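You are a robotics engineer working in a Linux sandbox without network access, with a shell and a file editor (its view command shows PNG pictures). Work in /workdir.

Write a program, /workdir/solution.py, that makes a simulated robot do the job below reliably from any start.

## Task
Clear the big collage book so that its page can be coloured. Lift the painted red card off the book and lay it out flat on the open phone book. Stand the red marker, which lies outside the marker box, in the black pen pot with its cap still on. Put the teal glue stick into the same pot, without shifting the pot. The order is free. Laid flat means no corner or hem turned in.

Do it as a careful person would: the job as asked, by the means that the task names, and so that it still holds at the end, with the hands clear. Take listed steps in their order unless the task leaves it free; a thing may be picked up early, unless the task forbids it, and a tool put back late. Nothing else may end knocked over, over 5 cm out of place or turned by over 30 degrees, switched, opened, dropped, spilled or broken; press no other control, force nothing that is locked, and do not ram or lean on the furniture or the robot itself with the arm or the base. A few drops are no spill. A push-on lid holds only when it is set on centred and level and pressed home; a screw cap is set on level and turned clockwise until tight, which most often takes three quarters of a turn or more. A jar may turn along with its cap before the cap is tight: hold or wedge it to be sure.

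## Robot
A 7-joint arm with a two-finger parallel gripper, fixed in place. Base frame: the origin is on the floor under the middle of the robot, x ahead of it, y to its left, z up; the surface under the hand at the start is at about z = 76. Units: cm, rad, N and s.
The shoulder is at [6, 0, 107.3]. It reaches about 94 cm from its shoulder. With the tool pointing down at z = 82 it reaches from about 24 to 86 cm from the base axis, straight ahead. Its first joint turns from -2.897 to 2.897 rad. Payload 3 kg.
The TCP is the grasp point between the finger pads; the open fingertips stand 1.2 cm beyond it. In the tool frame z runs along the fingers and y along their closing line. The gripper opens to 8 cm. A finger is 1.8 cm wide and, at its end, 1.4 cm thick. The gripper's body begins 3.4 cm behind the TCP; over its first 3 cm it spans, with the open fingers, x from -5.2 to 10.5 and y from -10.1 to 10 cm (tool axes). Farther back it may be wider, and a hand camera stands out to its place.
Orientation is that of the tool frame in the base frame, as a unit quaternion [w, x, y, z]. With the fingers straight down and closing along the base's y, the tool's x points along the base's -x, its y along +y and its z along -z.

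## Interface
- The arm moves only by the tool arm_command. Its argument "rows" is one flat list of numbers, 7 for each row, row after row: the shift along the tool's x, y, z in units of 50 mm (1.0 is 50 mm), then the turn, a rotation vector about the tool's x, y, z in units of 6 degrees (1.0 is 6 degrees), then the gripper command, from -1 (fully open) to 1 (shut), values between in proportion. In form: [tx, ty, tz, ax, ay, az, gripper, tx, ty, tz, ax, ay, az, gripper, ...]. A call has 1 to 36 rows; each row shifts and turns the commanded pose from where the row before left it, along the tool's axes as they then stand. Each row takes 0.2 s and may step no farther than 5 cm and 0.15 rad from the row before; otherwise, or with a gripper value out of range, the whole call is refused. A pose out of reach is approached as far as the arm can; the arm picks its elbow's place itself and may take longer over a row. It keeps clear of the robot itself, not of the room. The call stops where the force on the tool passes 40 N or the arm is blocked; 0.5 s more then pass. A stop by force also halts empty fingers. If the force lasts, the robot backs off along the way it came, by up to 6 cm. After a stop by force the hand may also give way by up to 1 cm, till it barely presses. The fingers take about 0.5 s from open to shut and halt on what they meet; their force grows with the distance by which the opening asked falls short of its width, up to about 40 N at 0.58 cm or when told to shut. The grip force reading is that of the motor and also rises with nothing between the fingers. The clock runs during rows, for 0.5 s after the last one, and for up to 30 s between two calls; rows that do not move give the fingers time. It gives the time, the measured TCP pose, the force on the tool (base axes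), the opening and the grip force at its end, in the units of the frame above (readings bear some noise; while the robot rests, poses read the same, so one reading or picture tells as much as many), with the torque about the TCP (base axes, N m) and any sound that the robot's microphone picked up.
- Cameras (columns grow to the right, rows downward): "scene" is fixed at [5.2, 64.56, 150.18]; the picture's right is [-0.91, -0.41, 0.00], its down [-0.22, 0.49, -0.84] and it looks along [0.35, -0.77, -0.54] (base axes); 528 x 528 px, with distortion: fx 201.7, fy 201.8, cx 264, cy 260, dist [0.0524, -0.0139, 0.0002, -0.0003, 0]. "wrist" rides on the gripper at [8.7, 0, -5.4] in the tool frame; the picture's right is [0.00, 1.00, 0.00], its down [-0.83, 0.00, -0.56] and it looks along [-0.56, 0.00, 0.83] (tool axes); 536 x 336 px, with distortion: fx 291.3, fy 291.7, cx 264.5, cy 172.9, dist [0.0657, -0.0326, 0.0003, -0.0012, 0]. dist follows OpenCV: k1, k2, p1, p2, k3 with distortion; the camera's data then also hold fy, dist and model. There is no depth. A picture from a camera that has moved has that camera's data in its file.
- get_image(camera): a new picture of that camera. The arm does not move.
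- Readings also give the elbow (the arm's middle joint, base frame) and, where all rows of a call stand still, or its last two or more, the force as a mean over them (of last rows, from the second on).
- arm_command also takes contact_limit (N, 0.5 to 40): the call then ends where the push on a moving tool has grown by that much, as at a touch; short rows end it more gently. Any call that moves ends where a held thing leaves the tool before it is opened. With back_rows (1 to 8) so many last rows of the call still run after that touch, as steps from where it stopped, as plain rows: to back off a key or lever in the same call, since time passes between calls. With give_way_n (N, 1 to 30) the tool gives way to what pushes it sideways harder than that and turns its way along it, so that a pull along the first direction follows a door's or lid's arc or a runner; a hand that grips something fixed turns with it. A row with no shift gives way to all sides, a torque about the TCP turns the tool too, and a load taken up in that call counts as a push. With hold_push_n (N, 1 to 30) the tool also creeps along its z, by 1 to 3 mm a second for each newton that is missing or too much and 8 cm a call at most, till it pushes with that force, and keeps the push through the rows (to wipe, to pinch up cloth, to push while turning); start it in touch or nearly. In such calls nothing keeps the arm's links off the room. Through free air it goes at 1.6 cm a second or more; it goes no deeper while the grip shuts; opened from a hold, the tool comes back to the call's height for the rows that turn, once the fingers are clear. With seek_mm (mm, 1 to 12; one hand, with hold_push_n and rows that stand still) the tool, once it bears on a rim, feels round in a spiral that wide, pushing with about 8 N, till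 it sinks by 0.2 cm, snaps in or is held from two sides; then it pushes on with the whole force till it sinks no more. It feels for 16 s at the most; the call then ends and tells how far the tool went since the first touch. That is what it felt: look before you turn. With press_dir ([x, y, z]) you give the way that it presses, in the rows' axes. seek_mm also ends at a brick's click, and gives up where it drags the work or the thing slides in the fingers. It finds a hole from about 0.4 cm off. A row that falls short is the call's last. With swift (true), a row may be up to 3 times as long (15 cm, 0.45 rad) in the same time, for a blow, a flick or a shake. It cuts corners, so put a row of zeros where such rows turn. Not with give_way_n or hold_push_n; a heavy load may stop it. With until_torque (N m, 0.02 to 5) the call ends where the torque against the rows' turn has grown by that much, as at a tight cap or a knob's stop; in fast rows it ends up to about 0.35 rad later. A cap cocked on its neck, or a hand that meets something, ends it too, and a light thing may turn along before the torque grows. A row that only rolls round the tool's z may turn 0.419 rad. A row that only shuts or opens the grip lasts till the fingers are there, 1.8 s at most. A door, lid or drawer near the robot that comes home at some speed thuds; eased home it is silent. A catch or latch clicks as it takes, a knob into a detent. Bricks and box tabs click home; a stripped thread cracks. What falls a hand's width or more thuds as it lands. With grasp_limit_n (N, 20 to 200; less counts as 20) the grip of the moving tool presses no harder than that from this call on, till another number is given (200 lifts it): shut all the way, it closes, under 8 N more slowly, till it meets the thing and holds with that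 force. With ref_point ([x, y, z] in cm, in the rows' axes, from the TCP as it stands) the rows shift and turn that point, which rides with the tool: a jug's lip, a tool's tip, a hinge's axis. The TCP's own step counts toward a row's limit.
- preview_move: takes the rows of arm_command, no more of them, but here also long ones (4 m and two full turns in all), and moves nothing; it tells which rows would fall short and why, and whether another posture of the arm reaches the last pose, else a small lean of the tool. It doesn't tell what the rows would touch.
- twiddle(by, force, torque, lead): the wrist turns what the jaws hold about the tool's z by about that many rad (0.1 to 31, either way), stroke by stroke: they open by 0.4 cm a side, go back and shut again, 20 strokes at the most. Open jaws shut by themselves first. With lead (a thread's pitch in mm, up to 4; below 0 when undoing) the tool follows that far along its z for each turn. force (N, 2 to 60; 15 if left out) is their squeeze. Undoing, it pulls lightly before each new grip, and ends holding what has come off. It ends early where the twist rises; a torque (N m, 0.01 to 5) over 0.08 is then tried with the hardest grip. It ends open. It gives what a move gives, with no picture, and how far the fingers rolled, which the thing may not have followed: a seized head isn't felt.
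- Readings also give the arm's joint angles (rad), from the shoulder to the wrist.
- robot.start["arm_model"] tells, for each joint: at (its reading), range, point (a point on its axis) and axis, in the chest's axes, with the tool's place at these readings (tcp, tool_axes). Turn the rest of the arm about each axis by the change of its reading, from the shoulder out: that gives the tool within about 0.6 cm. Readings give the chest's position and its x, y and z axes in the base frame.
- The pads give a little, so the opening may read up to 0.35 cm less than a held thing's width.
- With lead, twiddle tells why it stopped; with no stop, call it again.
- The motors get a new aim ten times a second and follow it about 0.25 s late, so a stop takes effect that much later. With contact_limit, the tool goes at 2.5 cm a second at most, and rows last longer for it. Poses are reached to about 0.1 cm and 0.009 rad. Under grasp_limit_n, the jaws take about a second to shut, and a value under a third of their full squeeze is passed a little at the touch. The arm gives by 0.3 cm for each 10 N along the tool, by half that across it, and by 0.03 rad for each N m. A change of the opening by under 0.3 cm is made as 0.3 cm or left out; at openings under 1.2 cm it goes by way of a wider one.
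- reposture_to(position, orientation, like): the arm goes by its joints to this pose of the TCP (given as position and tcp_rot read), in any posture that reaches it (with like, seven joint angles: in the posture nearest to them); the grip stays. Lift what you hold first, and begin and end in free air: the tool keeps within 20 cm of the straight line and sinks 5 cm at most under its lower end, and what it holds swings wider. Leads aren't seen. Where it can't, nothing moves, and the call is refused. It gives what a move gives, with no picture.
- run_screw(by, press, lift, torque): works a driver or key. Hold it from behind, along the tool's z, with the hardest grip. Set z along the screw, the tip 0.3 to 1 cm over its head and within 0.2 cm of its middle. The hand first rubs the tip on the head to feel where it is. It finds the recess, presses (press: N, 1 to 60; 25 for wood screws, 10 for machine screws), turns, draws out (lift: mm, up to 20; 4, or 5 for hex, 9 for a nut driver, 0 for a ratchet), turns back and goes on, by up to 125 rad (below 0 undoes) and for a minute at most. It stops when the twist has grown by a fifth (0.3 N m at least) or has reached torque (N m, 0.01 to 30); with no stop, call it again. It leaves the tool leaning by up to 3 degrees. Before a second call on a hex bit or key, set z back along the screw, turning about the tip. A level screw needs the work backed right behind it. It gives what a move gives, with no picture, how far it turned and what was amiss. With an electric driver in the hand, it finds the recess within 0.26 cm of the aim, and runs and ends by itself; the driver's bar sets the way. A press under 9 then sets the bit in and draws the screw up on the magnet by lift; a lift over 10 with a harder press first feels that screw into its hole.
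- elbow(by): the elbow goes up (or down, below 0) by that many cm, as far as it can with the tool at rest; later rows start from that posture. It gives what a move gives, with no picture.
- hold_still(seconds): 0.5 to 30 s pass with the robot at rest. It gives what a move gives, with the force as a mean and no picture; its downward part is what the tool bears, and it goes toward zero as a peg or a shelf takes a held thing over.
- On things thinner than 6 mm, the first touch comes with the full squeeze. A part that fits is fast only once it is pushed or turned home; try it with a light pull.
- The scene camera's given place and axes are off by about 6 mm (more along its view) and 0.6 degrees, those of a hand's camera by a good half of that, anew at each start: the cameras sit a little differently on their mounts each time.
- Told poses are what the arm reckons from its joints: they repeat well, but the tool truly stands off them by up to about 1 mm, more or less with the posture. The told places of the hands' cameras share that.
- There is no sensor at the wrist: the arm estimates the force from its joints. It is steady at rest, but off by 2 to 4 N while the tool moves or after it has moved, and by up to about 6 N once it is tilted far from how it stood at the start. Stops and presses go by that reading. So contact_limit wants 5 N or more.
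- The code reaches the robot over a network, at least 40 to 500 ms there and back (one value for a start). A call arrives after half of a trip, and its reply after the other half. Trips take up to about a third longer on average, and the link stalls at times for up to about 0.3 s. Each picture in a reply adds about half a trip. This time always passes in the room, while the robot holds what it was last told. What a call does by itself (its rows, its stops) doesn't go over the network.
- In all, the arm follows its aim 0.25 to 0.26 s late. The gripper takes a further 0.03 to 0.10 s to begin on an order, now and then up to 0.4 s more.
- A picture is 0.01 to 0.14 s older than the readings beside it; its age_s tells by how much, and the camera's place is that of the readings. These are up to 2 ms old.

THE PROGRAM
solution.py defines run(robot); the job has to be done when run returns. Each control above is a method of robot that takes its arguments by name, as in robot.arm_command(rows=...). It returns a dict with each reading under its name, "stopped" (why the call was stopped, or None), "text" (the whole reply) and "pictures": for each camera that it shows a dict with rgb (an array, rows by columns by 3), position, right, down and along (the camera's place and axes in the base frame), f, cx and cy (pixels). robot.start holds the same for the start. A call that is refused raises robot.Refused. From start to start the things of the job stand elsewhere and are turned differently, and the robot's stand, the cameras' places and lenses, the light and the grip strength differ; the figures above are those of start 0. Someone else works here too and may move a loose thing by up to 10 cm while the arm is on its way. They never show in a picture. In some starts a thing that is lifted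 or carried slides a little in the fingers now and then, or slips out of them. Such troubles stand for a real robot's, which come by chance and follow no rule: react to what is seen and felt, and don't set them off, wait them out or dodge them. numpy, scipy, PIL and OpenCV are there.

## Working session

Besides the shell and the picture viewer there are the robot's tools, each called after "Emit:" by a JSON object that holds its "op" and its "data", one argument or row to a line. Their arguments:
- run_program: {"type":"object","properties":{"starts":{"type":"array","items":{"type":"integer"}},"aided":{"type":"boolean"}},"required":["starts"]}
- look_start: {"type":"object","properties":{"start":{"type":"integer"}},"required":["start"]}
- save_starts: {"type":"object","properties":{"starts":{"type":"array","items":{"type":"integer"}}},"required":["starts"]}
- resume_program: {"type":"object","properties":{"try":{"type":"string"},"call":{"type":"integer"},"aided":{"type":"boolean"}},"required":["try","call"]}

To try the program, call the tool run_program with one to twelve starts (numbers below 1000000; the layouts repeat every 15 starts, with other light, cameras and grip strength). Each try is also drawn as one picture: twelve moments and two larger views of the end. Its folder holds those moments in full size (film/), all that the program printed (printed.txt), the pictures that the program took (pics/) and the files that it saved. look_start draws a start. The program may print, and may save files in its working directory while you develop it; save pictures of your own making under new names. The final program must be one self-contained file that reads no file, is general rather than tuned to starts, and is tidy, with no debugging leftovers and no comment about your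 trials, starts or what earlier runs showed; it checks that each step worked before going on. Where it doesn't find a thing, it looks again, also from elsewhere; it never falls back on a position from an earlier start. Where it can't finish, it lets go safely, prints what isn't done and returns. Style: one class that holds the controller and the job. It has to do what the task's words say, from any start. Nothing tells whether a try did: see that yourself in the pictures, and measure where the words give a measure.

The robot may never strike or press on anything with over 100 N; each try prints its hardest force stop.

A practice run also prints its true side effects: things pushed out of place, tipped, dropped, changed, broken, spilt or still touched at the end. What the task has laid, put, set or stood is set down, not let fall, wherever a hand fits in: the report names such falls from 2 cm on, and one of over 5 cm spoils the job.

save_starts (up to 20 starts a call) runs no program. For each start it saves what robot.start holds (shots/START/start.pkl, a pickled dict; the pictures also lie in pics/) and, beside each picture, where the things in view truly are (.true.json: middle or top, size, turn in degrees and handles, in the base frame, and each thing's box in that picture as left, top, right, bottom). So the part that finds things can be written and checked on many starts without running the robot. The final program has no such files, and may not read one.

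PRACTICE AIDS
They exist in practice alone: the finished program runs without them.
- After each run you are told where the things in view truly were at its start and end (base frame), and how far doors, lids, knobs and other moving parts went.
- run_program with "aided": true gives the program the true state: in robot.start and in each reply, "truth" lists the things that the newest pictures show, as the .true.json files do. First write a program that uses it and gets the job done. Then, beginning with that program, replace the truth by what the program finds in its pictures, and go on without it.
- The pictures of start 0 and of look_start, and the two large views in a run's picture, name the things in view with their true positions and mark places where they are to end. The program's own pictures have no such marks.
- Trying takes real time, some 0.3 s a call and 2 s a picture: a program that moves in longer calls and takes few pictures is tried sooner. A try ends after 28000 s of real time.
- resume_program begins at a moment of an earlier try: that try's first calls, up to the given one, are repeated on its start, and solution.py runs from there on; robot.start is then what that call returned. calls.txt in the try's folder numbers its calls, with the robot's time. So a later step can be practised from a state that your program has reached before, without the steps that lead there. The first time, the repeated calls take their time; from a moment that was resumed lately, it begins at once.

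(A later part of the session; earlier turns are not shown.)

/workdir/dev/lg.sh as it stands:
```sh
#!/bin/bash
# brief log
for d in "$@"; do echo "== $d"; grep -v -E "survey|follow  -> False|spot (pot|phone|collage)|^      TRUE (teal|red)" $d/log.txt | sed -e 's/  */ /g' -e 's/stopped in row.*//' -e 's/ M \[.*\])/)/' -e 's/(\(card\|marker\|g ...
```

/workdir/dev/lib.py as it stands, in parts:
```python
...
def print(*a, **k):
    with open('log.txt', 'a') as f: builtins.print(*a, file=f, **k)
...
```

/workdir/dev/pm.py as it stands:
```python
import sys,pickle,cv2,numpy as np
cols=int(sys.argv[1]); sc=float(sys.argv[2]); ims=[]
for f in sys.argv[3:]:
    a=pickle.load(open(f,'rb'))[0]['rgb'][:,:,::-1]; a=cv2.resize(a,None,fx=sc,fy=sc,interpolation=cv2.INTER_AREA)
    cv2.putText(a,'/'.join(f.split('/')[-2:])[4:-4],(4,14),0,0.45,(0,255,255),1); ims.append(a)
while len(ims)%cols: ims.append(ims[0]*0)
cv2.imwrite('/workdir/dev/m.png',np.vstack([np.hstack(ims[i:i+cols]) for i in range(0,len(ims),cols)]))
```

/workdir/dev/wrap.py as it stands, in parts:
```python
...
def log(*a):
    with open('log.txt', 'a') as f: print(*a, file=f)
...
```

Emit:
{"op": "run_program", "data": {
  "starts": [50,51,52,53,54,55,56,57,58,59,60,61],
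  "aided": true
}}

```text
start 50: the program ran to its end; ended at 376 s after 206 calls; force stops 0; side effects: none; picture: runs/022_start50/film.png
truly, at the start (base frame, cm): painted red card middle [65.0, 38.2, 78.2], its own corners [[57.8, 48.1, 78.1], [58.0, 28.1, 78.1], [72.2, 28.3, 78.1], [72.0, 48.3, 78.1]], 100% lying open; open phone book top [65.1, 14.6, 77.0], turned -90.0 degrees; red marker middle [41.9, 55.0, 76.9], turned -87.0 degrees; pot top [36.9, 39.6, 76.4], turned -145.0 degrees; teal glue stick middle [83.6, 23.8, 77.3], turned 153.0 degrees; pen pot middle [36.9, 39.6, 80.9], turned -145.0 degrees; top page of the phone book middle [65.1, 14.6, 77.0], its own corners [[51.4, 24.1, 77.0], [51.1, 5.4, 77.0], [78.8, 5.1, 77.0], [79.1, 23.7, 77.0]], 100% lying open; old phone book middle [65.5, 15.5, 77.0], turned -90.0 degrees; quilt page of the glue book middle [65.7, 38.7, 78.1], turned to -0.0 degrees (shut 0.0, open 180.0); second page of the glue book middle [65.7, 38.7, 78.0], turned to -0.0 degrees (shut 0.0, open 180.0); third page of the glue book middle [65.7, 38.7, 77.9], turned to -0.0 degrees (shut 0.0, open 180.0); striped paper tape middle [59.5, 2.3, 76.7], turned -90.0 degrees; big glue book middle [66.3, 38.7, 77.1], turned -90.0 degrees; torn snippet of cream paper middle [66.9, 7.6, 77.0], its own corners [[66.2, 8.4, 77.0], [66.0, 7.3, 77.0], [67.6, 6.9, 77.0], [67.9, 8.0, 77.0]], 100% lying open; tuck flap of the marker box middle [61.0, 46.2, 78.8], turned to 94.0 degrees (shut 0.0, open 90.0); cap of the green marker middle [52.6, 50.9, 79.0], turned -179.0 degrees
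truly, at the end (base frame, cm): painted red card middle [65.0, 38.2, 78.2], its own corners [[57.8, 48.1, 78.1], [58.0, 28.1, 78.1], [72.2, 28.3, 78.1], [72.0, 48.3, 78.1]], 100% lying open; red marker middle [35.9, 41.3, 82.9], turned -142.0 degrees; teal glue stick middle [36.9, 39.4, 80.9], turned 109.0 degrees; pen pot middle [36.9, 39.6, 80.9], turned -145.0 degrees; cap of the red marker middle [35.9, 41.3, 88.0], turned -142.0 degrees; knob of the teal glue stick middle [36.9, 39.4, 84.6], turned to 180.0 degrees (shut 0.0, open 720.0); cap of the teal glue stick middle [36.9, 39.4, 77.6], turned 109.0 degrees; cap of the green marker middle [52.6, 50.9, 79.0], turned -179.0 degrees; green marker middle [52.5, 56.0, 78.9], turned -179.0 degrees; blue marker middle [54.3, 56.1, 79.0], turned 0.0 degrees; orange marker middle [56.1, 56.1, 78.9], turned 1.0 degrees; purple marker middle [58.1, 56.1, 78.9], turned -179.0 degrees; marker box middle [60.9, 55.8, 79.1], turned -88.0 degrees; tuck flap of the marker box middle [61.0, 46.2, 78.8], turned to 94.0 degrees (shut 0.0, open 90.0); lid of the marker box middle [61.0, 47.9, 78.4], turned to 74.0 degrees (shut 0.0, open 180.0)
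truly, parts that move: quilt page of the glue book turns from 0 (shut) to 180 (open) degrees: -0 at the start, -0 to -0 on the way, -0 at the end; second page of the glue book turns from 0 (shut) to 180 (open) degrees: -0 at the start, -0 to -0 on the way, -0 at the end; third page of the glue book turns from 0 (shut) to 180 (open) degrees: -0 at the start, -0 to -0 on the way, -0 at the end; tuck flap of the marker box turns from 0 (shut) to 90 (open) degrees: 94 at the start, 94 to 94 on the way, 94 at the end; lid of the marker box turns from 0 (shut) to 180 (open) degrees: 74 at the start, 74 to 74 on the way, 74 at the end; stapler arm turns from 0 (shut) to 7 (open) degrees: -0 at the start, -0 to -0 on the way, -0 at the end; knob of the teal glue stick turns from 0 (shut) to 720 (open) degrees: 180 at the start, 180 to 180 on the way, 180 at the end; roller of the brayer turns from 0 (shut) to 360 (open) degrees: 0 at the start, 0 to 0 on the way, 0 at the end
Not done: the card is not laid on the phone book; the collage book is nowhere to be seen.

start 51: the program ran to its end; ended at 245 s after 143 calls; force stops 0; side effects: none; picture: runs/022_start51/film.png
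truly, at the start (base frame, cm): painted red card middle [65.0, 38.2, 78.2], its own corners [[57.8, 48.1, 78.1], [58.0, 28.1, 78.1], [72.2, 28.3, 78.1], [72.0, 48.3, 78.1]], 100% lying open; open phone book top [65.1, 14.6, 77.0], turned -90.0 degrees; red marker middle [41.9, 55.0, 76.9], turned -87.0 degrees; pot top [35.4, 17.7, 76.4], turned 119.0 degrees; teal glue stick middle [83.6, 23.8, 77.3], turned 153.0 degrees; pen pot middle [35.4, 17.7, 80.9], turned 119.0 degrees
truly, at the end (base frame, cm): painted red card middle [65.0, 14.3, 77.1], its own corners [[75.1, 21.3, 77.0], [55.1, 21.6, 77.0], [54.9, 7.4, 77.0], [74.9, 7.1, 77.0]], 100% lying open; open phone book top [65.1, 14.6, 77.0], turned -90.0 degrees; red marker middle [34.3, 16.8, 82.5], turned -118.0 degrees; pot top [35.4, 17.7, 76.4], turned 119.0 degrees; teal glue stick middle [36.0, 17.1, 80.9], turned 109.0 degrees; pen pot middle [35.4, 17.7, 80.9], turned 119.0 degrees; cap of the red marker middle [34.3, 14.6, 87.1], turned -118.0 degrees; knob of the teal glue stick middle [36.0, 17.1, 84.6], turned to 180.0 degrees (shut 0.0, open 720.0); cap of the teal glue stick middle [36.0, 17.1, 77.6], turned 109.0 degrees; cap of the green marker middle [52.5, 50.9, 79.0], turned -179.0 degrees; cap of the blue marker middle [54.3, 51.0, 79.0], turned 0.0 degrees; cap of the orange marker middle [56.1, 51.0, 79.0], turned 1.0 degrees; tuck flap of the marker box middle [61.0, 46.2, 78.8], turned to 94.0 degrees (shut 0.0, open 90.0); green marker middle [52.5, 56.0, 78.9], turned -179.0 degrees; lid of the marker box middle [60.9, 47.9, 78.4], turned to 74.1 degrees (shut 0.0, open 180.0); cap of the brown marker middle [59.9, 51.1, 79.0], turned 0.0 degrees
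truly, parts that move: quilt page of the glue book turns from 0 (shut) to 180 (open) degrees: -0 at the start, -0 to -0 on the way, -0 at the end; second page of the glue book turns from 0 (shut) to 180 (open) degrees: -0 at the start, -0 to -0 on the way, -0 at the end; third page of the glue book turns from 0 (shut) to 180 (open) degrees: -0 at the start, -0 to -0 on the way, -0 at the end; tuck flap of the marker box turns from 0 (shut) to 90 (open) degrees: 94 at the start, 94 to 94 on the way, 94 at the end; lid of the marker box turns from 0 (shut) to 180 (open) degrees: 74 at the start, 74 to 74.1 on the way, 74.1 at the end; knob of the teal glue stick turns from 0 (shut) to 720 (open) degrees: 180 at the start, 180 to 180 on the way, 180 at the end; knob of the plum glue stick turns from 0 (shut) to 720 (open) degrees: 180 at the start, 180 to 180 on the way, 180 at the end

start 52: the program ran to its end; ended at 227 s after 141 calls; force stops 0; side effects: none; picture: runs/022_start52/film.png
truly, at the start (base frame, cm): painted red card middle [65.0, 38.2, 78.2], its own corners [[57.8, 48.1, 78.1], [58.0, 28.1, 78.1], [72.2, 28.3, 78.1], [72.0, 48.3, 78.1]], 100% lying open; open phone book top [65.1, 14.6, 77.0], turned -90.0 degrees; red marker middle [41.9, 55.0, 76.9], turned -87.0 degrees; pot top [38.2, 45.7, 76.4], turned 68.0 degrees; teal glue stick middle [83.6, 23.8, 77.3], turned 153.0 degrees; pen pot middle [38.2, 45.7, 80.9], turned 68.0 degrees; cap of the green marker middle [52.6, 50.9, 79.0], turned -179.0 degrees; cap of the blue marker middle [54.4, 51.0, 79.0], turned 0.0 degrees; cap of the red marker middle [47.0, 55.0, 77.1], turned -87.0 degrees; cap of the orange marker middle [56.2, 51.0, 79.0], turned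 1.0 degrees
truly, at the end (base frame, cm): painted red card middle [64.9, 14.0, 77.1], its own corners [[75.0, 20.9, 77.0], [55.0, 21.2, 77.0], [54.8, 7.1, 77.0], [74.8, 6.8, 77.0]], 100% lying open; open phone book top [65.0, 14.6, 77.0], turned -90.0 degrees; red marker middle [38.4, 47.0, 82.4], turned 23.0 degrees; pot top [38.2, 45.7, 76.4], turned 68.0 degrees; teal glue stick middle [38.4, 45.2, 80.9], turned 107.0 degrees; pen pot middle [38.2, 45.7, 80.9], turned 68.0 degrees; cap of the red marker middle [40.9, 47.7, 86.8], turned 23.0 degrees; knob of the teal glue stick middle [38.5, 45.1, 84.6], turned to 179.9 degrees (shut 0.0, open 720.0); green marker middle [52.5, 56.0, 78.9], turned -179.0 degrees; cap of the green marker middle [52.6, 50.9, 79.0], turned -179.0 degrees; blue marker middle [54.3, 56.1, 79.0], turned 0.0 degrees; cap of the blue marker middle [54.4, 51.0, 79.0], turned 0.0 degrees; orange marker middle [56.1, 56.1, 78.9], turned 1.0 degrees; cap of the orange marker middle [56.1, 51.0, 79.0], turned 1.0 degrees; purple marker middle [58.1, 56.1, 78.9], turned -179.0 degrees; cap of the purple marker middle [58.2, 51.0, 79.0], turned -179.0 degrees
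truly, parts that move: quilt page of the glue book turns from 0 (shut) to 180 (open) degrees: -0 at the start, -0 to -0 on the way, -0 at the end; second page of the glue book turns from 0 (shut) to 180 (open) degrees: -0 at the start, -0 to -0 on the way, -0 at the end; third page of the glue book turns from 0 (shut) to 180 (open) degrees: -0 at the start, -0 to -0 on the way, -0 at the end; tuck flap of the marker box turns from 0 (shut) to 90 (open) degrees: 94 at the start, 94 to 94 on the way, 94 at the end; lid of the marker box turns from 0 (shut) to 180 (open) degrees: 74 at the start, 74 to 74.1 on the way, 74.1 at the end; knob of the teal glue stick turns from 0 (shut) to 720 (open) degrees: 180 at the start, 179.9 to 180.1 on the way, 179.9 at the end; knob of the plum glue stick turns from 0 (shut) to 720 (open) degrees: 180 at the start, 180 to 180 on the way, 180 at the end

start 53: the program ran to its end; ended at 244 s after 140 calls; force stops 0; side effects: none; picture: runs/022_start53/film.png
truly, at the start (base frame, cm): painted red card middle [65.0, 38.2, 78.2], its own corners [[57.9, 48.1, 78.1], [58.0, 28.1, 78.1], [72.2, 28.3, 78.1], [72.0, 48.2, 78.1]], 100% lying open; open phone book top [65.1, 14.6, 77.0], turned -90.0 degrees; red marker middle [42.0, 55.0, 76.9], turned -87.0 degrees; pot top [41.1, 17.2, 76.4], turned -61.0 degrees; teal glue stick middle [83.6, 23.8, 77.3], turned 153.0 degrees; pen pot middle [41.1, 17.2, 80.9], turned -61.0 degrees; cap of the red marker middle [47.1, 55.0, 77.1], turned -87.0 degrees; cap of the green marker middle [52.6, 50.9, 79.0], turned -179.0 degrees; cap of the blue marker middle [54.4, 51.0, 79.0], turned 0.0 degrees; green marker middle [52.5, 56.0, 78.9], turned -179.0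 degrees; blue marker middle [54.3, 56.1, 79.0], turned 0.0 degrees; cap of the orange marker middle [56.2, 51.0, 79.0], turned 1.0 degrees; orange marker middle [56.1, 56.1, 78.9], turned 1.0 degrees; cap of the purple marker middle [58.2, 51.0, 79.0], turned -179.0 degrees; purple marker middle [58.2, 56.1, 78.9], turned -179.0 degrees; cap of the brown marker middle [60.0, 51.1, 79.0], turned 0.0 degrees
truly, at the end (base frame, cm): painted red card middle [65.0, 14.3, 77.1], its own corners [[75.0, 21.4, 77.0], [55.0, 21.5, 77.0], [54.9, 7.3, 77.0], [74.9, 7.2, 77.0]], 100% lying open; open phone book top [65.1, 14.6, 77.0], turned -90.0 degrees; red marker middle [40.2, 19.5, 82.9], turned -127.0 degrees; pot top [41.1, 17.2, 76.4], turned -61.0 degrees; teal glue stick middle [41.2, 17.0, 80.9], turned 77.0 degrees; pen pot middle [41.1, 17.2, 80.9], turned -61.0 degrees; cap of the red marker middle [40.2, 19.5, 88.0], turned -127.0 degrees; knob of the teal glue stick middle [41.2, 17.0, 84.6], turned to 180.0 degrees (shut 0.0, open 720.0); cap of the green marker middle [52.6, 50.9, 79.0], turned -179.0 degrees; cap of the blue marker middle [54.4, 51.0, 79.0], turned 0.0 degrees; cap of the orange marker middle [56.1, 51.0, 79.0], turned 1.0 degrees; tuck flap of the marker box middle [61.0, 46.2, 78.8], turned to 94.0 degrees (shut 0.0, open 90.0); cap of the purple marker middle [58.2, 51.0, 79.0], turned -179.0 degrees; lid of the marker box middle [61.0, 47.9, 78.4], turned to 74.1 degrees (shut 0.0, open 180.0); quilt page of the glue book middle [65.7, 38.7, 78.1], turned to -0.0 degrees (shut 0.0, open 180.0); second page of the glue book middle [65.7, 38.7, 78.0], turned to -0.0 degrees (shut 0.0, open 180.0)
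truly, parts that move: quilt page of the glue book turns from 0 (shut) to 180 (open) degrees: -0 at the start, -0 to -0 on the way, -0 at the end; second page of the glue book turns from 0 (shut) to 180 (open) degrees: -0 at the start, -0 to -0 on the way, -0 at the end; third page of the glue book turns from 0 (shut) to 180 (open) degrees: -0 at the start, -0 to -0 on the way, -0 at the end; tuck flap of the marker box turns from 0 (shut) to 90 (open) degrees: 94 at the start, 94 to 94 on the way, 94 at the end; lid of the marker box turns from 0 (shut) to 180 (open) degrees: 74 at the start, 74 to 74.1 on the way, 74.1 at the end; front half of the glue book turns from 180 (shut) to 0 (open) degrees: -0 at the start, -0 to -0 on the way, -0 at the end; knob of the teal glue stick turns from 0 (shut) to 720 (open) degrees: 180 at the start, 180 to 180 on the way, 180 at the end; knob of the plum glue stick turns from 0 (shut) to 720 (open) degrees: 180 at the start, 180 to 180 on the way, 180 at the end

start 54: the program ran to its end; ended at 230 s after 140 calls; force stops 0; side effects: none; picture: runs/022_start54/film.png
truly, at the start (base frame, cm): painted red card middle [65.0, 38.2, 78.2], its own corners [[57.8, 48.1, 78.1], [58.0, 28.1, 78.1], [72.2, 28.3, 78.1], [72.0, 48.3, 78.1]], 100% lying open; open phone book top [65.1, 14.6, 77.0], turned -90.0 degrees; red marker middle [41.9, 55.0, 76.9], turned -87.0 degrees; pot top [41.1, 26.5, 76.4], turned -83.0 degrees; teal glue stick middle [83.6, 23.8, 77.3], turned 153.0 degrees; pen pot middle [41.1, 26.5, 80.9], turned -83.0 degrees; cap of the green marker middle [52.6, 50.9, 79.0], turned -179.0 degrees; cap of the blue marker middle [54.4, 51.0, 79.0], turned 0.0 degrees; cap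 of the red marker middle [47.0, 55.0, 77.1], turned -87.0 degrees; cap of the orange marker middle [56.2, 51.0, 79.0], turned 1.0 degrees; green marker middle [52.5, 56.0, 78.9], turned -179.0 degrees; blue marker middle [54.3, 56.1, 79.0], turned 0.0 degrees; cap of the purple marker middle [58.2, 51.0, 79.0], turned -179.0 degrees; orange marker middle [56.1, 56.1, 78.9], turned 1.0 degrees; cap of the brown marker middle [60.0, 51.1, 79.0], turned 0.0 degrees; tuck flap of the marker box middle [61.0, 46.2, 78.8], turned to 94.0 degrees (shut 0.0, open 90.0)
truly, at the end (base frame, cm): painted red card middle [64.7, 14.4, 77.1], its own corners [[75.2, 20.8, 77.0], [55.2, 22.1, 77.0], [54.3, 8.0, 77.0], [74.2, 6.7, 77.0]], 100% lying open; open phone book top [65.1, 14.6, 77.0], turned -90.0 degrees; red marker middle [39.7, 25.2, 82.9], turned 68.0 degrees; pot top [41.1, 26.5, 76.4], turned -83.0 degrees; teal glue stick middle [41.0, 26.7, 80.9], turned 94.0 degrees; pen pot middle [41.1, 26.5, 80.9], turned -83.0 degrees; cap of the red marker middle [39.7, 25.2, 88.0], turned 68.0 degrees; knob of the teal glue stick middle [41.0, 26.7, 84.6], turned to 180.0 degrees (shut 0.0, open 720.0); cap of the green marker middle [52.5, 50.9, 79.0], turned -179.0 degrees; cap of the teal glue stick middle [41.0, 26.7, 77.6], turned 94.0 degrees; cap of the blue marker middle [54.3, 51.0, 79.0], turned 0.0 degrees; cap of the orange marker middle [56.1, 51.0, 79.0], turned 1.0 degrees; green marker middle [52.5, 56.0, 78.9], turned -179.0 degrees; cap of the purple marker middle [58.2, 51.0, 79.0], turned -179.0 degrees; blue marker middle [54.2, 56.1, 79.0], turned 0.0 degrees; tuck flap of the marker box middle [61.0, 46.2, 78.8], turned to 94.0 degrees (shut 0.0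, open 90.0)
truly, parts that move: tuck flap of the marker box turns from 0 (shut) to 90 (open) degrees: 94 at the start, 94 to 94 on the way, 94 at the end; quilt page of the glue book turns from 0 (shut) to 180 (open) degrees: -0 at the start, -0 to -0 on the way, -0 at the end; second page of the glue book turns from 0 (shut) to 180 (open) degrees: -0 at the start, -0 to -0 on the way, -0 at the end; third page of the glue book turns from 0 (shut) to 180 (open) degrees: -0 at the start, -0 to -0 on the way, -0 at the end; lid of the marker box turns from 0 (shut) to 180 (open) degrees: 74 at the start, 74 to 74.1 on the way, 74.1 at the end; knob of the teal glue stick turns from 0 (shut) to 720 (open) degrees: 180 at the start, 180 to 180 on the way, 180 at the end; front half of the glue book turns from 180 (shut) to 0 (open) degrees: -0 at the start, -0 to -0 on the way, -0 at the end; knob of the plum glue stick turns from 0 (shut) to 720 (open) degrees: 180 at the start, 180 to 180 on the way, 180 at the end

start 55: the program ran to its end; ended at 252 s after 142 calls; force stops 0; side effects: none; picture: runs/022_start55/film.png
truly, at the start (base frame, cm): painted red card middle [65.0, 38.2, 78.2], its own corners [[57.8, 48.1, 78.1], [58.0, 28.1, 78.1], [72.2, 28.3, 78.1], [72.0, 48.3, 78.1]], 100% lying open; open phone book top [65.1, 14.6, 77.0], turned -90.0 degrees; red marker middle [41.9, 55.0, 76.9], turned -87.0 degrees; teal glue stick middle [83.6, 23.8, 77.3], turned 153.0 degrees; pen pot middle [35.3, 18.2, 80.9], turned 5.0 degrees; cap of the green marker middle [52.6, 50.9, 79.0], turned -179.0 degrees
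truly, at the end (base frame, cm): painted red card middle [65.0, 14.0, 77.1], its own corners [[75.0, 21.0, 77.0], [55.0, 21.1, 77.0], [54.9, 7.0, 77.0], [74.9, 6.8, 77.0]], 100% lying open; open phone book top [65.1, 14.6, 77.0], turned -90.0 degrees; red marker middle [33.8, 18.1, 82.4], turned -163.0 degrees; pot top [35.3, 18.2, 76.4], turned 5.0 degrees; teal glue stick middle [35.5, 17.8, 80.9], turned 111.0 degrees; pen pot middle [35.3, 18.2, 80.9], turned 5.0 degrees; cap of the red marker middle [33.1, 15.8, 86.9], turned -163.0 degrees; knob of the teal glue stick middle [35.6, 17.8, 84.6], turned to 180.0 degrees (shut 0.0, open 720.0); cap of the teal glue stick middle [35.5, 17.8, 77.6], turned 111.0 degrees; cap of the green marker middle [52.5, 50.9, 79.0], turned -179.0 degrees; cap of the blue marker middle [54.4, 51.0, 79.0], turned 0.0 degrees; cap of the orange marker middle [56.1, 51.0, 79.0], turned 1.0 degrees; cap of the purple marker middle [58.2, 51.0, 79.0], turned -179.0 degrees; tuck flap of the marker box middle [60.9, 46.2, 78.8], turned to 94.0 degrees (shut 0.0, open 90.0); green marker middle [52.4, 56.0, 78.9], turned -179.0 degrees; lid of the marker box middle [60.9, 47.9, 78.4], turned to 74.1 degrees (shut 0.0, open 180.0)
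truly, parts that move: quilt page of the glue book turns from 0 (shut) to 180 (open) degrees: -0 at the start, -0 to -0 on the way, -0 at the end; second page of the glue book turns from 0 (shut) to 180 (open) degrees: -0 at the start, -0 to -0 on the way, -0 at the end; third page of the glue book turns from 0 (shut) to 180 (open) degrees: -0 at the start, -0 to -0 on the way, -0 at the end; tuck flap of the marker box turns from 0 (shut) to 90 (open) degrees: 94 at the start, 94 to 94 on the way, 94 at the end; lid of the marker box turns from 0 (shut) to 180 (open) degrees: 74 at the start, 74 to 74.1 on the way, 74.1 at the end; knob of the teal glue stick turns from 0 (shut) to 720 (open) degrees: 180 at the start, 180 to 180 on the way, 180 at the end; knob of the plum glue stick turns from 0 (shut) to 720 (open) degrees: 180 at the start, 180 to 180 on the way, 180 at the end

start 56: the program ran to its end; ended at 203 s after 127 calls; force stops 0; side effects: none; picture: runs/022_start56/film.png
truly, at the start (base frame, cm): painted red card middle [65.0, 38.2, 78.2], its own corners [[57.9, 48.1, 78.1], [58.0, 28.1, 78.1], [72.2, 28.3, 78.1], [72.0, 48.2, 78.1]], 100% lying open; open phone book top [65.1, 14.6, 77.0], turned -90.0 degrees; red marker middle [42.0, 55.0, 76.9], turned -87.0 degrees; pot top [39.7, 47.5, 76.4], turned -80.0 degrees; teal glue stick middle [83.6, 23.8, 77.3], turned 153.0 degrees; pen pot middle [39.7, 47.5, 80.9], turned -80.0 degrees
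truly, at the end (base frame, cm): painted red card middle [64.8, 14.2, 77.1], its own corners [[75.0, 21.1, 77.0], [55.0, 21.5, 77.0], [54.7, 7.3, 77.0], [74.7, 6.9, 77.0]], 100% lying open; red marker middle [42.0, 55.0, 76.9], turned -87.0 degrees; teal glue stick middle [40.0, 47.4, 80.9], turned 108.0 degrees; pen pot middle [39.7, 47.5, 80.9], turned -80.0 degrees; knob of the teal glue stick middle [40.0, 47.4, 84.6], turned to 180.0 degrees (shut 0.0, open 720.0); green marker middle [52.5, 56.0, 78.9], turned -179.0 degrees; blue marker middle [54.3, 56.1, 79.0], turned 0.0 degrees; cap of the green marker middle [52.6, 50.9, 79.0], turned -179.0 degrees; cap of the red marker middle [47.1, 55.0, 77.1], turned -87.0 degrees; orange marker middle [56.1, 56.1, 78.9], turned 1.0 degrees; cap of the blue marker middle [54.4, 51.0, 79.0], turned 0.0 degrees; purple marker middle [58.1, 56.1, 78.9], turned -179.0 degrees; cap of the orange marker middle [56.1, 51.0, 79.0], turned 1.0 degrees; cap of the teal glue stick middle [40.0, 47.4, 77.6], turned 108.0 degrees; brown marker middle [59.9, 56.2, 79.0], turned 0.0 degrees; cap of the purple marker middle [58.2, 51.0, 79.0], turned -179.0 degrees
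truly, parts that move: quilt page of the glue book turns from 0 (shut) to 180 (open) degrees: -0 at the start, -0 to -0 on the way, -0 at the end; second page of the glue book turns from 0 (shut) to 180 (open) degrees: -0 at the start, -0 to -0 on the way, -0 at the end; third page of the glue book turns from 0 (shut) to 180 (open) degrees: -0 at the start, -0 to -0 on the way, -0 at the end; tuck flap of the marker box turns from 0 (shut) to 90 (open) degrees: 94 at the start, 94 to 94 on the way, 94 at the end; lid of the marker box turns from 0 (shut) to 180 (open) degrees: 74 at the start, 74 to 74.1 on the way, 74.1 at the end; knob of the teal glue stick turns from 0 (shut) to 720 (open) degrees: 180 at the start, 180 to 180 on the way, 180 at the end; knob of the plum glue stick turns from 0 (shut) to 720 (open) degrees: 180 at the start, 180 to 180 on the way, 180 at the end
Not done: the marker is not in the pot; there is no room to take the marker.

start 57: the program ran to its end; ended at 322 s after 182 calls; force stops 0; side effects: none; picture: runs/022_start57/film.png
truly, at the start (base frame, cm): painted red card middle [70.0, 33.2, 78.2], its own corners [[62.9, 43.1, 78.1], [63.0, 23.1, 78.1], [77.2, 23.3, 78.1], [77.0, 43.2, 78.1]], 100% lying open; open phone book top [70.1, 9.6, 77.0], turned -90.0 degrees; red marker middle [47.0, 50.0, 76.9], turned -87.0 degrees; pot top [45.8, 15.8, 76.4], turned 27.0 degrees; teal glue stick middle [88.6, 18.8, 77.3], turned 153.0 degrees; pen pot middle [45.8, 15.8, 80.9], turned 27.0 degrees; striped paper tape middle [64.5, -2.7, 76.7], turned -90.0 degrees; torn snippet of cream paper middle [71.9, 2.6, 77.0], its own corners [[71.2, 3.4, 77.0], [71.0, 2.3, 77.0], [72.6, 1.9, 77.0], [72.9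, 3.0, 77.0]], 100% lying open
truly, at the end (base frame, cm): painted red card middle [69.8, 9.4, 77.1], its own corners [[79.8, 16.3, 77.0], [59.9, 16.6, 77.0], [59.7, 2.4, 77.0], [79.7, 2.1, 77.0]], 100% lying open; open phone book top [70.1, 9.6, 77.0], turned -90.0 degrees; red marker middle [44.9, 17.2, 82.5], turned 144.0 degrees; teal glue stick middle [45.7, 15.6, 80.9], turned 78.0 degrees; pen pot middle [45.8, 15.8, 80.9], turned 27.0 degrees; cap of the red marker middle [42.7, 16.7, 87.0], turned 144.0 degrees; knob of the teal glue stick middle [45.7, 15.6, 84.6], turned to 180.0 degrees (shut 0.0, open 720.0); cap of the green marker middle [57.6, 45.9, 79.0], turned -179.0 degrees; cap of the blue marker middle [59.3, 46.0, 79.0], turned 1.0 degrees; cap of the orange marker middle [61.1, 46.0, 79.0], turned 1.0 degrees; tuck flap of the marker box middle [66.0, 41.2, 78.8], turned to 94.0 degrees (shut 0.0, open 90.0); cap of the purple marker middle [63.2, 46.0, 79.0], turned -179.0 degrees; cap of the brown marker middle [65.0, 46.0, 79.0], turned 1.0 degrees; lid of the marker box middle [66.0, 42.9, 78.4], turned to 74.1 degrees (shut 0.0, open 180.0); green marker middle [57.5, 51.0, 78.9], turned -179.0 degrees; quilt page of the glue book middle [70.7, 33.7, 78.1], turned to -0.0 degrees (shut 0.0, open 180.0)
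truly, parts that move: tuck flap of the marker box turns from 0 (shut) to 90 (open) degrees: 94 at the start, 94 to 94 on the way, 94 at the end; quilt page of the glue book turns from 0 (shut) to 180 (open) degrees: -0 at the start, -0 to -0 on the way, -0 at the end; second page of the glue book turns from 0 (shut) to 180 (open) degrees: -0 at the start, -0 to -0 on the way, -0 at the end; third page of the glue book turns from 0 (shut) to 180 (open) degrees: -0 at the start, -0 to -0 on the way, -0 at the end; lid of the marker box turns from 0 (shut) to 180 (open) degrees: 74 at the start, 74 to 74.1 on the way, 74.1 at the end; knob of the teal glue stick turns from 0 (shut) to 720 (open) degrees: 180 at the start, 180 to 180 on the way, 180 at the end; knob of the plum glue stick turns from 0 (shut) to 720 (open) degrees: 180 at the start, 180 to 180 on the way, 180 at the end

start 58: the program ran to its end; ended at 249 s after 146 calls; force stops 0; side effects: none; picture: runs/022_start58/film.png
truly, at the start (base frame, cm): painted red card middle [65.0, 38.2, 78.2], its own corners [[57.9, 48.1, 78.1], [58.0, 28.1, 78.1], [72.2, 28.3, 78.1], [72.0, 48.2, 78.1]], 100% lying open; open phone book top [65.1, 14.6, 77.0], turned -90.0 degrees; red marker middle [42.0, 55.0, 76.9], turned -87.0 degrees; pot top [30.3, 19.2, 76.4], turned 54.0 degrees; teal glue stick middle [83.6, 23.8, 77.3], turned 153.0 degrees; pen pot middle [30.3, 19.2, 80.9], turned 54.0 degrees; cap of the green marker middle [52.6, 50.9, 79.0], turned -179.0 degrees; cap of the blue marker middle [54.4, 51.0, 79.0], turned 0.0 degrees; cap of the orange marker middle [56.2, 51.0, 79.0], turned 1.0 degrees; cap of the red marker middle [47.1, 55.0, 77.1], turned -87.0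 degrees; cap of the purple marker middle [58.2, 51.0, 79.0], turned -179.0 degrees; green marker middle [52.5, 56.0, 78.9], turned -179.0 degrees; tuck flap of the marker box middle [61.0, 46.2, 78.8], turned to 94.0 degrees (shut 0.0, open 90.0); cap of the brown marker middle [60.0, 51.1, 79.0], turned 0.0 degrees; blue marker middle [54.3, 56.1, 79.0], turned 0.0 degrees; lid of the marker box middle [61.0, 47.9, 78.4], turned to 74.0 degrees (shut 0.0, open 180.0)
truly, at the end (base frame, cm): painted red card middle [64.6, 14.3, 77.1], its own corners [[74.6, 21.4, 77.0], [54.6, 21.5, 77.0], [54.5, 7.3, 77.0], [74.5, 7.2, 77.0]], 100% lying open; open phone book top [65.1, 14.6, 77.0], turned -90.0 degrees; red marker middle [32.0, 20.2, 82.9], turned -142.0 degrees; teal glue stick middle [29.8, 19.8, 80.9], turned 139.0 degrees; pen pot middle [30.3, 19.3, 80.9], turned 54.0 degrees; cap of the red marker middle [32.0, 20.2, 88.0], turned -142.0 degrees; knob of the teal glue stick middle [29.8, 19.8, 84.6], turned to 180.0 degrees (shut 0.0, open 720.0); cap of the teal glue stick middle [29.8, 19.8, 77.6], turned 139.0 degrees; green marker middle [52.5, 56.0, 78.9], turned -179.0 degrees; tuck flap of the marker box middle [61.0, 46.2, 78.8], turned to 94.0 degrees (shut 0.0, open 90.0)
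truly, parts that move: tuck flap of the marker box turns from 0 (shut) to 90 (open) degrees: 94 at the start, 94 to 94 on the way, 94 at the end; lid of the marker box turns from 0 (shut) to 180 (open) degrees: 74 at the start, 74 to 74.1 on the way, 74.1 at the end; quilt page of the glue book turns from 0 (shut) to 180 (open) degrees: -0 at the start, -0 to -0 on the way, -0 at the end; second page of the glue book turns from 0 (shut) to 180 (open) degrees: -0 at the start, -0 to -0 on the way, -0 at the end; third page of the glue book turns from 0 (shut) to 180 (open) degrees: -0 at the start, -0 to -0 on the way, -0 at the end; front half of the glue book turns from 180 (shut) to 0 (open) degrees: -0 at the start, -0 to -0 on the way, -0 at the end; knob of the teal glue stick turns from 0 (shut) to 720 (open) degrees: 180 at the start, 180 to 180 on the way, 180 at the end; knob of the plum glue stick turns from 0 (shut) to 720 (open) degrees: 180 at the start, 180 to 180 on the way, 180 at the end

start 59: the program ran to its end; ended at 265 s after 143 calls; force stops 0; side effects: none; picture: runs/022_start59/film.png
truly, at the start (base frame, cm): painted red card middle [65.0, 43.2, 78.2], its own corners [[57.9, 53.1, 78.1], [58.0, 33.1, 78.1], [72.2, 33.3, 78.1], [72.0, 53.2, 78.1]], 100% lying open; open phone book top [65.1, 19.6, 77.0], turned -90.0 degrees; red marker middle [42.0, 60.0, 76.9], turned -87.0 degrees; pot top [39.7, 27.4, 76.4], turned -144.0 degrees; teal glue stick middle [83.6, 28.8, 77.3], turned 153.0 degrees; pen pot middle [39.7, 27.4, 80.9], turned -144.0 degrees; striped paper tape middle [59.5, 7.3, 76.7], turned -90.0 degrees; torn snippet of cream paper middle [66.9, 12.6, 77.0], its own corners [[66.2,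 13.4, 77.0], [66.0, 12.3, 77.0], [67.6, 11.9, 77.0], [67.9, 13.0, 77.0]], 100% lying open; top page of the phone book middle [65.1, 19.6, 77.0], its own corners [[51.4, 29.0, 77.0], [51.1, 10.4, 77.0], [78.8, 10.1, 77.0], [79.1, 28.7, 77.0]], 100% lying open; old phone book middle [65.5, 20.5, 77.0], turned -90.0 degrees
truly, at the end (base frame, cm): painted red card middle [65.1, 19.0, 77.1], its own corners [[75.2, 25.8, 77.0], [55.2, 26.3, 77.0], [54.9, 12.1, 77.0], [74.9, 11.7, 77.0]], 100% lying open; open phone book top [65.1, 19.6, 77.0], turned -90.0 degrees; red marker middle [40.1, 28.7, 82.4], turned -6.0 degrees; pot top [39.6, 27.5, 76.4], turned -144.0 degrees; teal glue stick middle [39.7, 27.0, 80.9], turned 95.0 degrees; pen pot middle [39.6, 27.5, 80.9], turned -144.0 degrees; cap of the red marker middle [42.6, 28.7, 86.8], turned -6.0 degrees; knob of the teal glue stick middle [39.7, 26.9, 84.6], turned to 180.4 degrees (shut 0.0, open 720.0); cap of the green marker middle [52.5, 55.9, 79.0], turned -179.0 degrees; cap of the blue marker middle [54.4, 56.0, 79.0], turned 0.0 degrees; cap of the orange marker middle [56.1, 56.0, 79.0], turned 1.0 degrees; cap of the purple marker middle [58.2, 56.0, 79.0], turned -179.0 degrees; green marker middle [52.5, 61.0, 78.9], turned -179.0 degrees; tuck flap of the marker box middle [61.0, 51.2, 78.8], turned to 94.0 degrees (shut 0.0, open 90.0); cap of the brown marker middle [60.1, 56.1, 79.0], turned 0.0 degrees; blue marker middle [54.4, 61.1, 79.0], turned 0.0 degrees
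truly, parts that move: quilt page of the glue book turns from 0 (shut) to 180 (open) degrees: -0 at the start, -0 to -0 on the way, -0 at the end; second page of the glue book turns from 0 (shut) to 180 (open) degrees: -0 at the start, -0 to -0 on the way, -0 at the end; third page of the glue book turns from 0 (shut) to 180 (open) degrees: -0 at the start, -0 to -0 on the way, -0 at the end; tuck flap of the marker box turns from 0 (shut) to 90 (open) degrees: 94 at the start, 94 to 94 on the way, 94 at the end; lid of the marker box turns from 0 (shut) to 180 (open) degrees: 74 at the start, 74 to 74.1 on the way, 74.1 at the end; knob of the teal glue stick turns from 0 (shut) to 720 (open) degrees: 180 at the start, 180 to 180.4 on the way, 180.4 at the end; knob of the plum glue stick turns from 0 (shut) to 720 (open) degrees: 180 at the start, 180 to 180 on the way, 180 at the end

start 60: the program ran to its end; ended at 275 s after 142 calls; force stops 0; side effects: none; picture: runs/022_start60/film.png
truly, at the start (base frame, cm): painted red card middle [70.0, 23.2, 78.2], its own corners [[62.8, 33.1, 78.1], [63.0, 13.1, 78.1], [77.2, 13.3, 78.1], [77.0, 33.2, 78.1]], 100% lying open; open phone book top [70.1, -0.4, 77.0], turned -90.0 degrees; red marker middle [47.0, 40.0, 76.9], turned -87.0 degrees; pot top [32.3, 12.5, 76.4], turned -88.0 degrees; teal glue stick middle [88.6, 8.8, 77.3], turned 153.0 degrees; pen pot middle [32.3, 12.5, 80.9], turned -88.0 degrees
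truly, at the end (base frame, cm): painted red card middle [70.1, -0.8, 77.1], its own corners [[80.3, 6.0, 77.0], [60.3, 6.5, 77.0], [60.0, -7.6, 77.0], [79.9, -8.2, 77.0]], 100% lying open; open phone book top [70.1, -0.4, 77.0], turned -90.0 degrees; red marker middle [31.6, 13.9, 82.9], turned -128.0 degrees; pot top [32.3, 12.5, 76.4], turned -88.0 degrees; teal glue stick middle [32.7, 11.9, 80.9], turned 128.0 degrees; pen pot middle [32.3, 12.5, 80.9], turned -88.0 degrees; cap of the red marker middle [31.6, 13.9, 88.0], turned -128.0 degrees; knob of the teal glue stick middle [32.7, 11.9, 84.6], turned to 180.7 degrees (shut 0.0, open 720.0); cap of the teal glue stick middle [32.7, 12.0, 77.6], turned 128.0 degrees; cap of the green marker middle [57.5, 35.9, 79.0], turned -179.0 degrees; cap of the blue marker middle [59.3, 36.0, 79.0], turned 0.0 degrees; green marker middle [57.5, 41.0, 78.9], turned -179.0 degrees; cap of the orange marker middle [61.1, 36.0, 79.0], turned 1.0 degrees; blue marker middle [59.2, 41.1, 79.0], turned 0.0 degrees; cap of the purple marker middle [63.2, 36.0, 79.0], turned -179.0 degrees; orange marker middle [61.0, 41.1, 78.9], turned 1.0 degrees
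truly, parts that move: tuck flap of the marker box turns from 0 (shut) to 90 (open) degrees: 94 at the start, 94 to 94 on the way, 94 at the end; lid of the marker box turns from 0 (shut) to 180 (open) degrees: 74 at the start, 74 to 74.1 on the way, 74.1 at the end; quilt page of the glue book turns from 0 (shut) to 180 (open) degrees: -0 at the start, -0 to -0 on the way, -0 at the end; second page of the glue book turns from 0 (shut) to 180 (open) degrees: -0 at the start, -0 to -0 on the way, -0 at the end; third page of the glue book turns from 0 (shut) to 180 (open) degrees: -0 at the start, -0 to -0 on the way, -0 at the end; knob of the teal glue stick turns from 0 (shut) to 720 (open) degrees: 180 at the start, 180 to 180.7 on the way, 180.7 at the end; stapler arm turns from 0 (shut) to 7 (open) degrees: -0 at the start, -0 to -0 on the way, -0 at the end; knob of the plum glue stick turns from 0 (shut) to 720 (open) degrees: 180 at the start, 180 to 180 on the way, 180 at the end

start 61: the program ran to its end; ended at 270 s after 140 calls; force stops 0; side effects: none; picture: runs/022_start61/film.png
truly, at the start (base frame, cm): painted red card middle [65.0, 38.2, 78.2], its own corners [[57.9, 48.1, 78.1], [58.0, 28.1, 78.1], [72.2, 28.3, 78.1], [72.0, 48.2, 78.1]], 100% lying open; open phone book top [65.1, 14.6, 77.0], turned -90.0 degrees; red marker middle [42.0, 55.0, 76.9], turned -87.0 degrees; pot top [36.4, 29.1, 76.4], turned -146.0 degrees; teal glue stick middle [83.6, 23.8, 77.3], turned 153.0 degrees; pen pot middle [36.4, 29.1, 80.9], turned -146.0 degrees; cap of the red marker middle [47.1, 55.0, 77.1], turned -87.0 degrees; cap of the green marker middle [52.6, 50.9, 79.0], turned -179.0 degrees; cap of the blue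 marker middle [54.4, 51.0, 79.0], turned 0.0 degrees
truly, at the end (base frame, cm): painted red card middle [64.5, 14.7, 77.1], its own corners [[75.2, 20.6, 77.0], [55.3, 22.8, 77.0], [53.7, 8.7, 77.0], [73.6, 6.6, 77.0]], 100% lying open; red marker middle [35.8, 31.6, 82.9], turned -143.0 degrees; pot top [36.4, 29.1, 76.4], turned -146.0 degrees; teal glue stick middle [36.4, 28.6, 80.9], turned 93.0 degrees; pen pot middle [36.4, 29.1, 80.9], turned -146.0 degrees; cap of the red marker middle [35.8, 31.6, 88.0], turned -143.0 degrees; knob of the teal glue stick middle [36.4, 28.6, 84.6], turned to 180.2 degrees (shut 0.0, open 720.0); cap of the teal glue stick middle [36.4, 28.6, 77.6], turned 93.0 degrees; cap of the green marker middle [52.6, 50.9, 79.0], turned -179.0 degrees; cap of the blue marker middle [54.4, 51.0, 79.0], turned 0.0 degrees; green marker middle [52.5, 56.0, 78.9], turned -179.0 degrees; cap of the orange marker middle [56.1, 51.0, 79.0], turned 1.0 degrees; blue marker middle [54.3, 56.1, 79.0], turned 0.0 degrees; cap of the purple marker middle [58.2, 51.0, 79.0], turned -179.0 degrees; orange marker middle [56.1, 56.1, 78.9], turned 1.0 degrees; cap of the brown marker middle [60.0, 51.1, 79.0], turned 0.0 degrees
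truly, parts that move: quilt page of the glue book turns from 0 (shut) to 180 (open) degrees: -0 at the start, -0 to -0 on the way, -0 at the end; second page of the glue book turns from 0 (shut) to 180 (open) degrees: -0 at the start, -0 to -0 on the way, -0 at the end; third page of the glue book turns from 0 (shut) to 180 (open) degrees: -0 at the start, -0 to -0 on the way, -0 at the end; tuck flap of the marker box turns from 0 (shut) to 90 (open) degrees: 94 at the start, 94 to 94 on the way, 94 at the end; lid of the marker box turns from 0 (shut) to 180 (open) degrees: 74 at the start, 74 to 74.1 on the way, 74.1 at the end; knob of the teal glue stick turns from 0 (shut) to 720 (open) degrees: 180 at the start, 180 to 180.2 on the way, 180.2 at the end; knob of the plum glue stick turns from 0 (shut) to 720 (open) degrees: 180 at the start, 180 to 180 on the way, 180 at the end
```

```bash
cd /workdir; cat > dev/sm.py <<'E'
import sys,re,glob,numpy as np
for d in sys.argv[1:]:
    L=open(d+'/log.txt').read().splitlines()
    n=lambda k:sum(k in l for l in L)
    fits={}
    for l in L:
        m=re.search(r'spot ([a-z ]+) \(([\d.]+)',l)
        if m: fits.setdefault(m[1][:4],[]).append(float(m[2]))
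    tool={}
    for l in L:
        m=re.search(r'TRUE (red|teal).*in tool \[(.*)\]',l)
        if m:
            v=np.array(m[2].split(),float)
            if abs(v[1])<.4: tool.setdefault(m[1],[]).append(v)
    print(d[5:],'surv',n(' survey'),'push',n('push_card'),'lift',n('lift_card'),'pick',n('pick_stick'),'rel',n('plan_release'),'stop',n('   stop'),'snd',n('SOUND'),'raise',n('RAISED'),{k:(max(v),len(v)) for k,v in fits.items() if k in('coll','phon','card')},'slide',[round(float(np.linalg.norm(np.ptp(v,axis=0))),1) for v in tool.values()])
E
python3 dev/sm.py runs/022_*; grep -h "spot coll" runs/022_start50/log.txt | head -3; dev/lg.sh runs/022_start57 | head -24; grep -E "spot (marker|pot|coll)" runs/022_start56/log.txt | tail -3;  grep -E "spot (coll)" runs/022_start56/log.txt
```

```text
022_start50 surv 39 push 0 lift 0 pick 2 rel 2 stop 2 snd 0 raise 0 {'coll': (0.71, 15)} slide [0.4, 0.1]
022_start51 surv 3 push 1 lift 1 pick 2 rel 2 stop 3 snd 0 raise 0 {'coll': (0.9, 1), 'phon': (0.93, 1), 'card': (0.89, 4)} slide [0.2, 0.1]
022_start52 surv 3 push 1 lift 1 pick 2 rel 2 stop 3 snd 0 raise 0 {'coll': (0.9, 1), 'phon': (0.9, 1), 'card': (0.89, 5)} slide [0.1, 0.1]
022_start53 surv 3 push 1 lift 1 pick 2 rel 2 stop 3 snd 0 raise 0 {'coll': (0.89, 1), 'phon': (0.95, 1), 'card': (0.88, 4)} slide [0.1, 0.2]
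022_start54 surv 3 push 1 lift 1 pick 2 rel 2 stop 3 snd 0 raise 0 {'coll': (0.9, 1), 'phon': (0.95, 1), 'card': (0.9, 4)} slide [0.1, 0.2]
022_start55 surv 3 push 1 lift 1 pick 2 rel 2 stop 3 snd 0 raise 0 {'coll': (0.85, 1), 'phon': (0.93, 1), 'card': (0.89, 4)} slide [0.1, 0.1]
022_start56 surv 3 push 1 lift 1 pick 5 rel 1 stop 2 snd 0 raise 8 {'coll': (0.88, 1), 'phon': (0.88, 1), 'card': (0.89, 5)} slide [0.2]
022_start57 surv 3 push 1 lift 1 pick 3 rel 5 stop 4 snd 0 raise 0 {'coll': (0.89, 1), 'phon': (0.95, 1), 'card': (0.89, 5)} slide [0.2, 0.4]
022_start58 surv 3 push 1 lift 1 pick 2 rel 2 stop 3 snd 0 raise 0 {'coll': (0.89, 1), 'phon': (0.91, 1), 'card': (0.84, 5)} slide [0.1, 0.1]
022_start59 surv 3 push 1 lift 1 pick 2 rel 2 stop 3 snd 0 raise 0 {'coll': (0.9, 1), 'phon': (0.9, 1), 'card': (0.89, 5)} slide [0.1, 0.1]
022_start60 surv 3 push 1 lift 1 pick 2 rel 2 stop 3 snd 0 raise 0 {'coll': (0.83, 1), 'phon': (0.86, 1), 'card': (0.88, 5)} slide [0.1, 0.1]
022_start61 surv 3 push 1 lift 1 pick 2 rel 2 stop 3 snd 0 raise 0 {'coll': (0.91, 1), 'phon': (0.95, 1), 'card': (0.89, 4)} slide [0.1, 0.2]
22s c15 p6 spot collage book (0.69 [51.2  38.66 78.15] 2.00)
29s c19 p8 spot collage book (0.68 [51.21 38.72 78.15] 2.00)
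37s c23 p10 spot collage book (0.70 [51.14 38.76 78.15] 2.00)
== runs/022_start57
21s c11 p4 calibrate () -> None [0.03 0.06]
26s c15 p5 spot marker (0.94 [47.23 50.09 76.9 ] 179.50)
35s c21 p8 spot card (0.87 [70.01 33.53 78.2 ] 90.50)
42s c26 p9 refine card -> (0.85 [69.91 32.9 78.2 ] 91.50) 
 stop 28 arm_command [78.72, 34.69, 79.42] [1.6, -1.1, 1.6] 
63s c35 p9 push_card (180.50 10.22 5.11) -> None 
 TRUE painted red card [59.9, 29.1, 78.2]  in tool 
64s c37 p10 spot card (0.60 [67.44 29.17 78.2 ] 272.50)
65s c39 p11 spot card (0.71 [59.72 29.47 78.2 ] 91.00)
66s c41 p12 spot card (0.88 [59.8 29.49 78.2 ] 90.00)
68s c43 p13 plan_scoop () -> (-0.00 0 False 0.00 14.20) 
77s c48 p14 refine card -> (0.87 [59.77 29.77 78.2 ] 90.50) 
94s c54 p14 lift_card () -> (-0.00 0 False 0.00 14.20) ([54.51 29.47 94.98] 0.15)
112s c59 p14 lay_card (-0.00 0 False 0.00 14.20) -> None 
 TRUE painted red card [69.8, 9.4, 77.1]  in tool 
119s c64 p15 spot card (0.89 [69.9 9.51 77.05] -1.00)
119s c64 p15 card_is_laid () -> True 
124s c68 p17 spot glue stick (0.85 [88.72 19.24 77.15] 64.00)
124s c68 p17 plan_grasp (glue stick) -> ((-2.30 1 42 False) [0.09 1.26 0.07 0.94 0.88 0.72 1.51]) 
133s c73 p18 refine glue stick -> (0.86 [88.55 19.07 77.15] 62.00) 
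 stop 76 arm_command [87.56, 17.01, 77.79] [1.3, 0.5, 0.4] 
146s c80 p18 pick_stick (glue stick) -> ([ 4.49 -0. 4.92] [0.74 0. 0.67]) ([ 87.44 17.08 105.86] 1.85)
150s c83 p19 plan_release (glue stick [ 4.49 -0. 4.92] [0.74 0. 0.67]) -> ([45.62 16.36 86.03]) 
195s c119 p30 spot marker (0.91 [42.24 54.95 76.9 ] 178.50)
199s c123 p31 spot pot (0.79 [39.75 47.61 76.4 ] 0.00)
200s c125 p32 spot marker (0.91 [42.21 54.92 76.9 ] 178.00)
27s c16 p6 spot collage book (0.88 [51.38 38.79 78.15] 1.00)
```

```bash
cd /workdir; tail -n +38 runs/022_start57/log.txt | sed -e 's/  */ /g' -e 's/stopped in row.*//' -e 's/ M \[.*\])/)/' | cut -c1-130 | grep -v "follow"; python3 dev/pm.py 3 0.8 runs/022_start50/p06.pkl runs/022_start60/p06.pkl runs/022_start55/p06.pkl runs/022_start57/p{10,20,21}.pkl
```

```text
 TRUE teal glue stick [45.6, 16.5, 88.8] 77.0 170 in tool [1.23 0.03 1.9 ]
 TRUE teal glue stick [45.7, 16.5, 83.8] 77.0 170 in tool [1.18 0.02 1.91]
 TRUE teal glue stick [45.7, 15.7, 80.9] 78.0 180 in tool 
179s c100 p23 spot pot (0.86 [45.77 15.95 76.4 ] 0.00)
181s c102 p24 glue_is_in () -> True 
183s c104 p25 spot pot (0.84 [45.77 15.95 76.4 ] 0.00)
186s c106 p26 spot marker (0.94 [47.25 50.11 76.9 ] 179.50)
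186s c106 p26 plan_grasp (marker) -> ((-3.80 1 11 False) [0.75 0.86 0.07 1.54 0.11 0.88 0.73]) 
192s c111 p27 refine (marker pic [47.25 50.11 76.9 ] 179.50) -> (0.86 [47.47 50.08 76.9 ] 178.50) 
 stop 114 arm_command [51.33, 50.14, 77.39] [0.9, -1.7, 2.0] 
206s c118 p27 pick_stick (marker) -> ([10.43 -0. 2.94] [ 0.98 -0. 0.19]) ([ 51.33 50.18 105.99] 1.45)
 TRUE red marker [43.5, 25.9, 100.3] -96.0 101 in tool [4.38 0.03 1.5 ]
208s c120 p28 spot pot (0.59 [45.62 16.1 76.4 ] 0.00)
208s c120 p28 plan_release (marker [10.43 -0. 2.94] [ 0.98 -0. 0.19]) -> ([44.84 17.76 87.52]) 
216s c123 p28 travel ([44.84 17.76 99.32]) -> False ([44.94 18.49 99.82] 1.45)
 TRUE red marker [43.4, 25.8, 100.4] -96.0 101 in tool [ 4.36 -0.05 1.45]
222s c127 p29 spot pot (0.61 [45.67 16.15 76.4 ] 0.00)
222s c127 p29 plan_release (marker [10.43 -0. 2.94] [ 0.98 -0. 0.19]) -> ([44.89 17.81 87.52]) 
229s c130 p29 travel ([44.89 17.81 99.32]) -> False ([45.06 18.49 99.86] 1.45)
 TRUE red marker [43.5, 25.9, 100.3] -96.0 102 in tool [ 4.31 -0.08 1.55]
236s c134 p30 spot pot (0.59 [45.57 16.15 76.4 ] 0.00)
236s c134 p30 plan_release (marker [10.43 -0. 2.94] [ 0.98 -0. 0.19]) -> ([44.79 17.81 87.52]) 
243s c137 p30 travel ([44.79 17.81 99.32]) -> False ([45.04 18.56 99.8 ] 1.45)
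 TRUE red marker [47.0, 50.2, 76.9] -88.0 89 in tool 
263s c146 p31 spot pot (0.84 [45.77 15.95 76.4 ] 0.00)
265s c148 p32 spot marker (0.94 [47.25 50.31 76.9 ] 177.50)
265s c148 p32 plan_grasp (marker) -> ((-3.80 1 11 False) [0.75 0.86 0.07 1.54 0.12 0.87 0.76]) 
272s c153 p33 refine (marker pic [47.25 50.31 76.9 ] 177.50) -> (0.86 [47.48 50.27 76.9 ] 177.00) 
 stop 156 arm_command [51.28, 49.99, 77.35] [0.1, -1.2, 1.0] 
285s c160 p33 pick_stick (marker) -> ([10.3 0. 2.92] [ 0.98 -0. 0.19]) ([ 51.19 50.09 106.1 ] 1.45)
 TRUE red marker [43.7, 25.9, 100.6] -96.0 102 in tool [ 4.13 -0.02 1.34]
287s c162 p34 spot pot (0.62 [45.67 16.15 76.4 ] 0.00)
287s c162 p34 plan_release (marker [10.3 0. 2.92] [ 0.98 -0. 0.19]) -> ([46.88 17.55 87.59]) 
 TRUE red marker [46.8, 17.6, 95.1] 157.0 7 in tool [4.07 0.05 1.43]
 TRUE red marker [46.8, 17.6, 88.2] 157.0 7 in tool [4.15 0.07 1.41]
 TRUE red marker [46.7, 17.6, 83.2] 157.0 7 in tool [4.11 0.06 1.39]
 TRUE red marker [44.9, 17.2, 82.5] 144.0 27 in tool 
319s c179 p38 spot pot (0.70 [45.77 15.95 76.4 ] 0.00)
320s c181 p39 marker_is_in () -> True 
```

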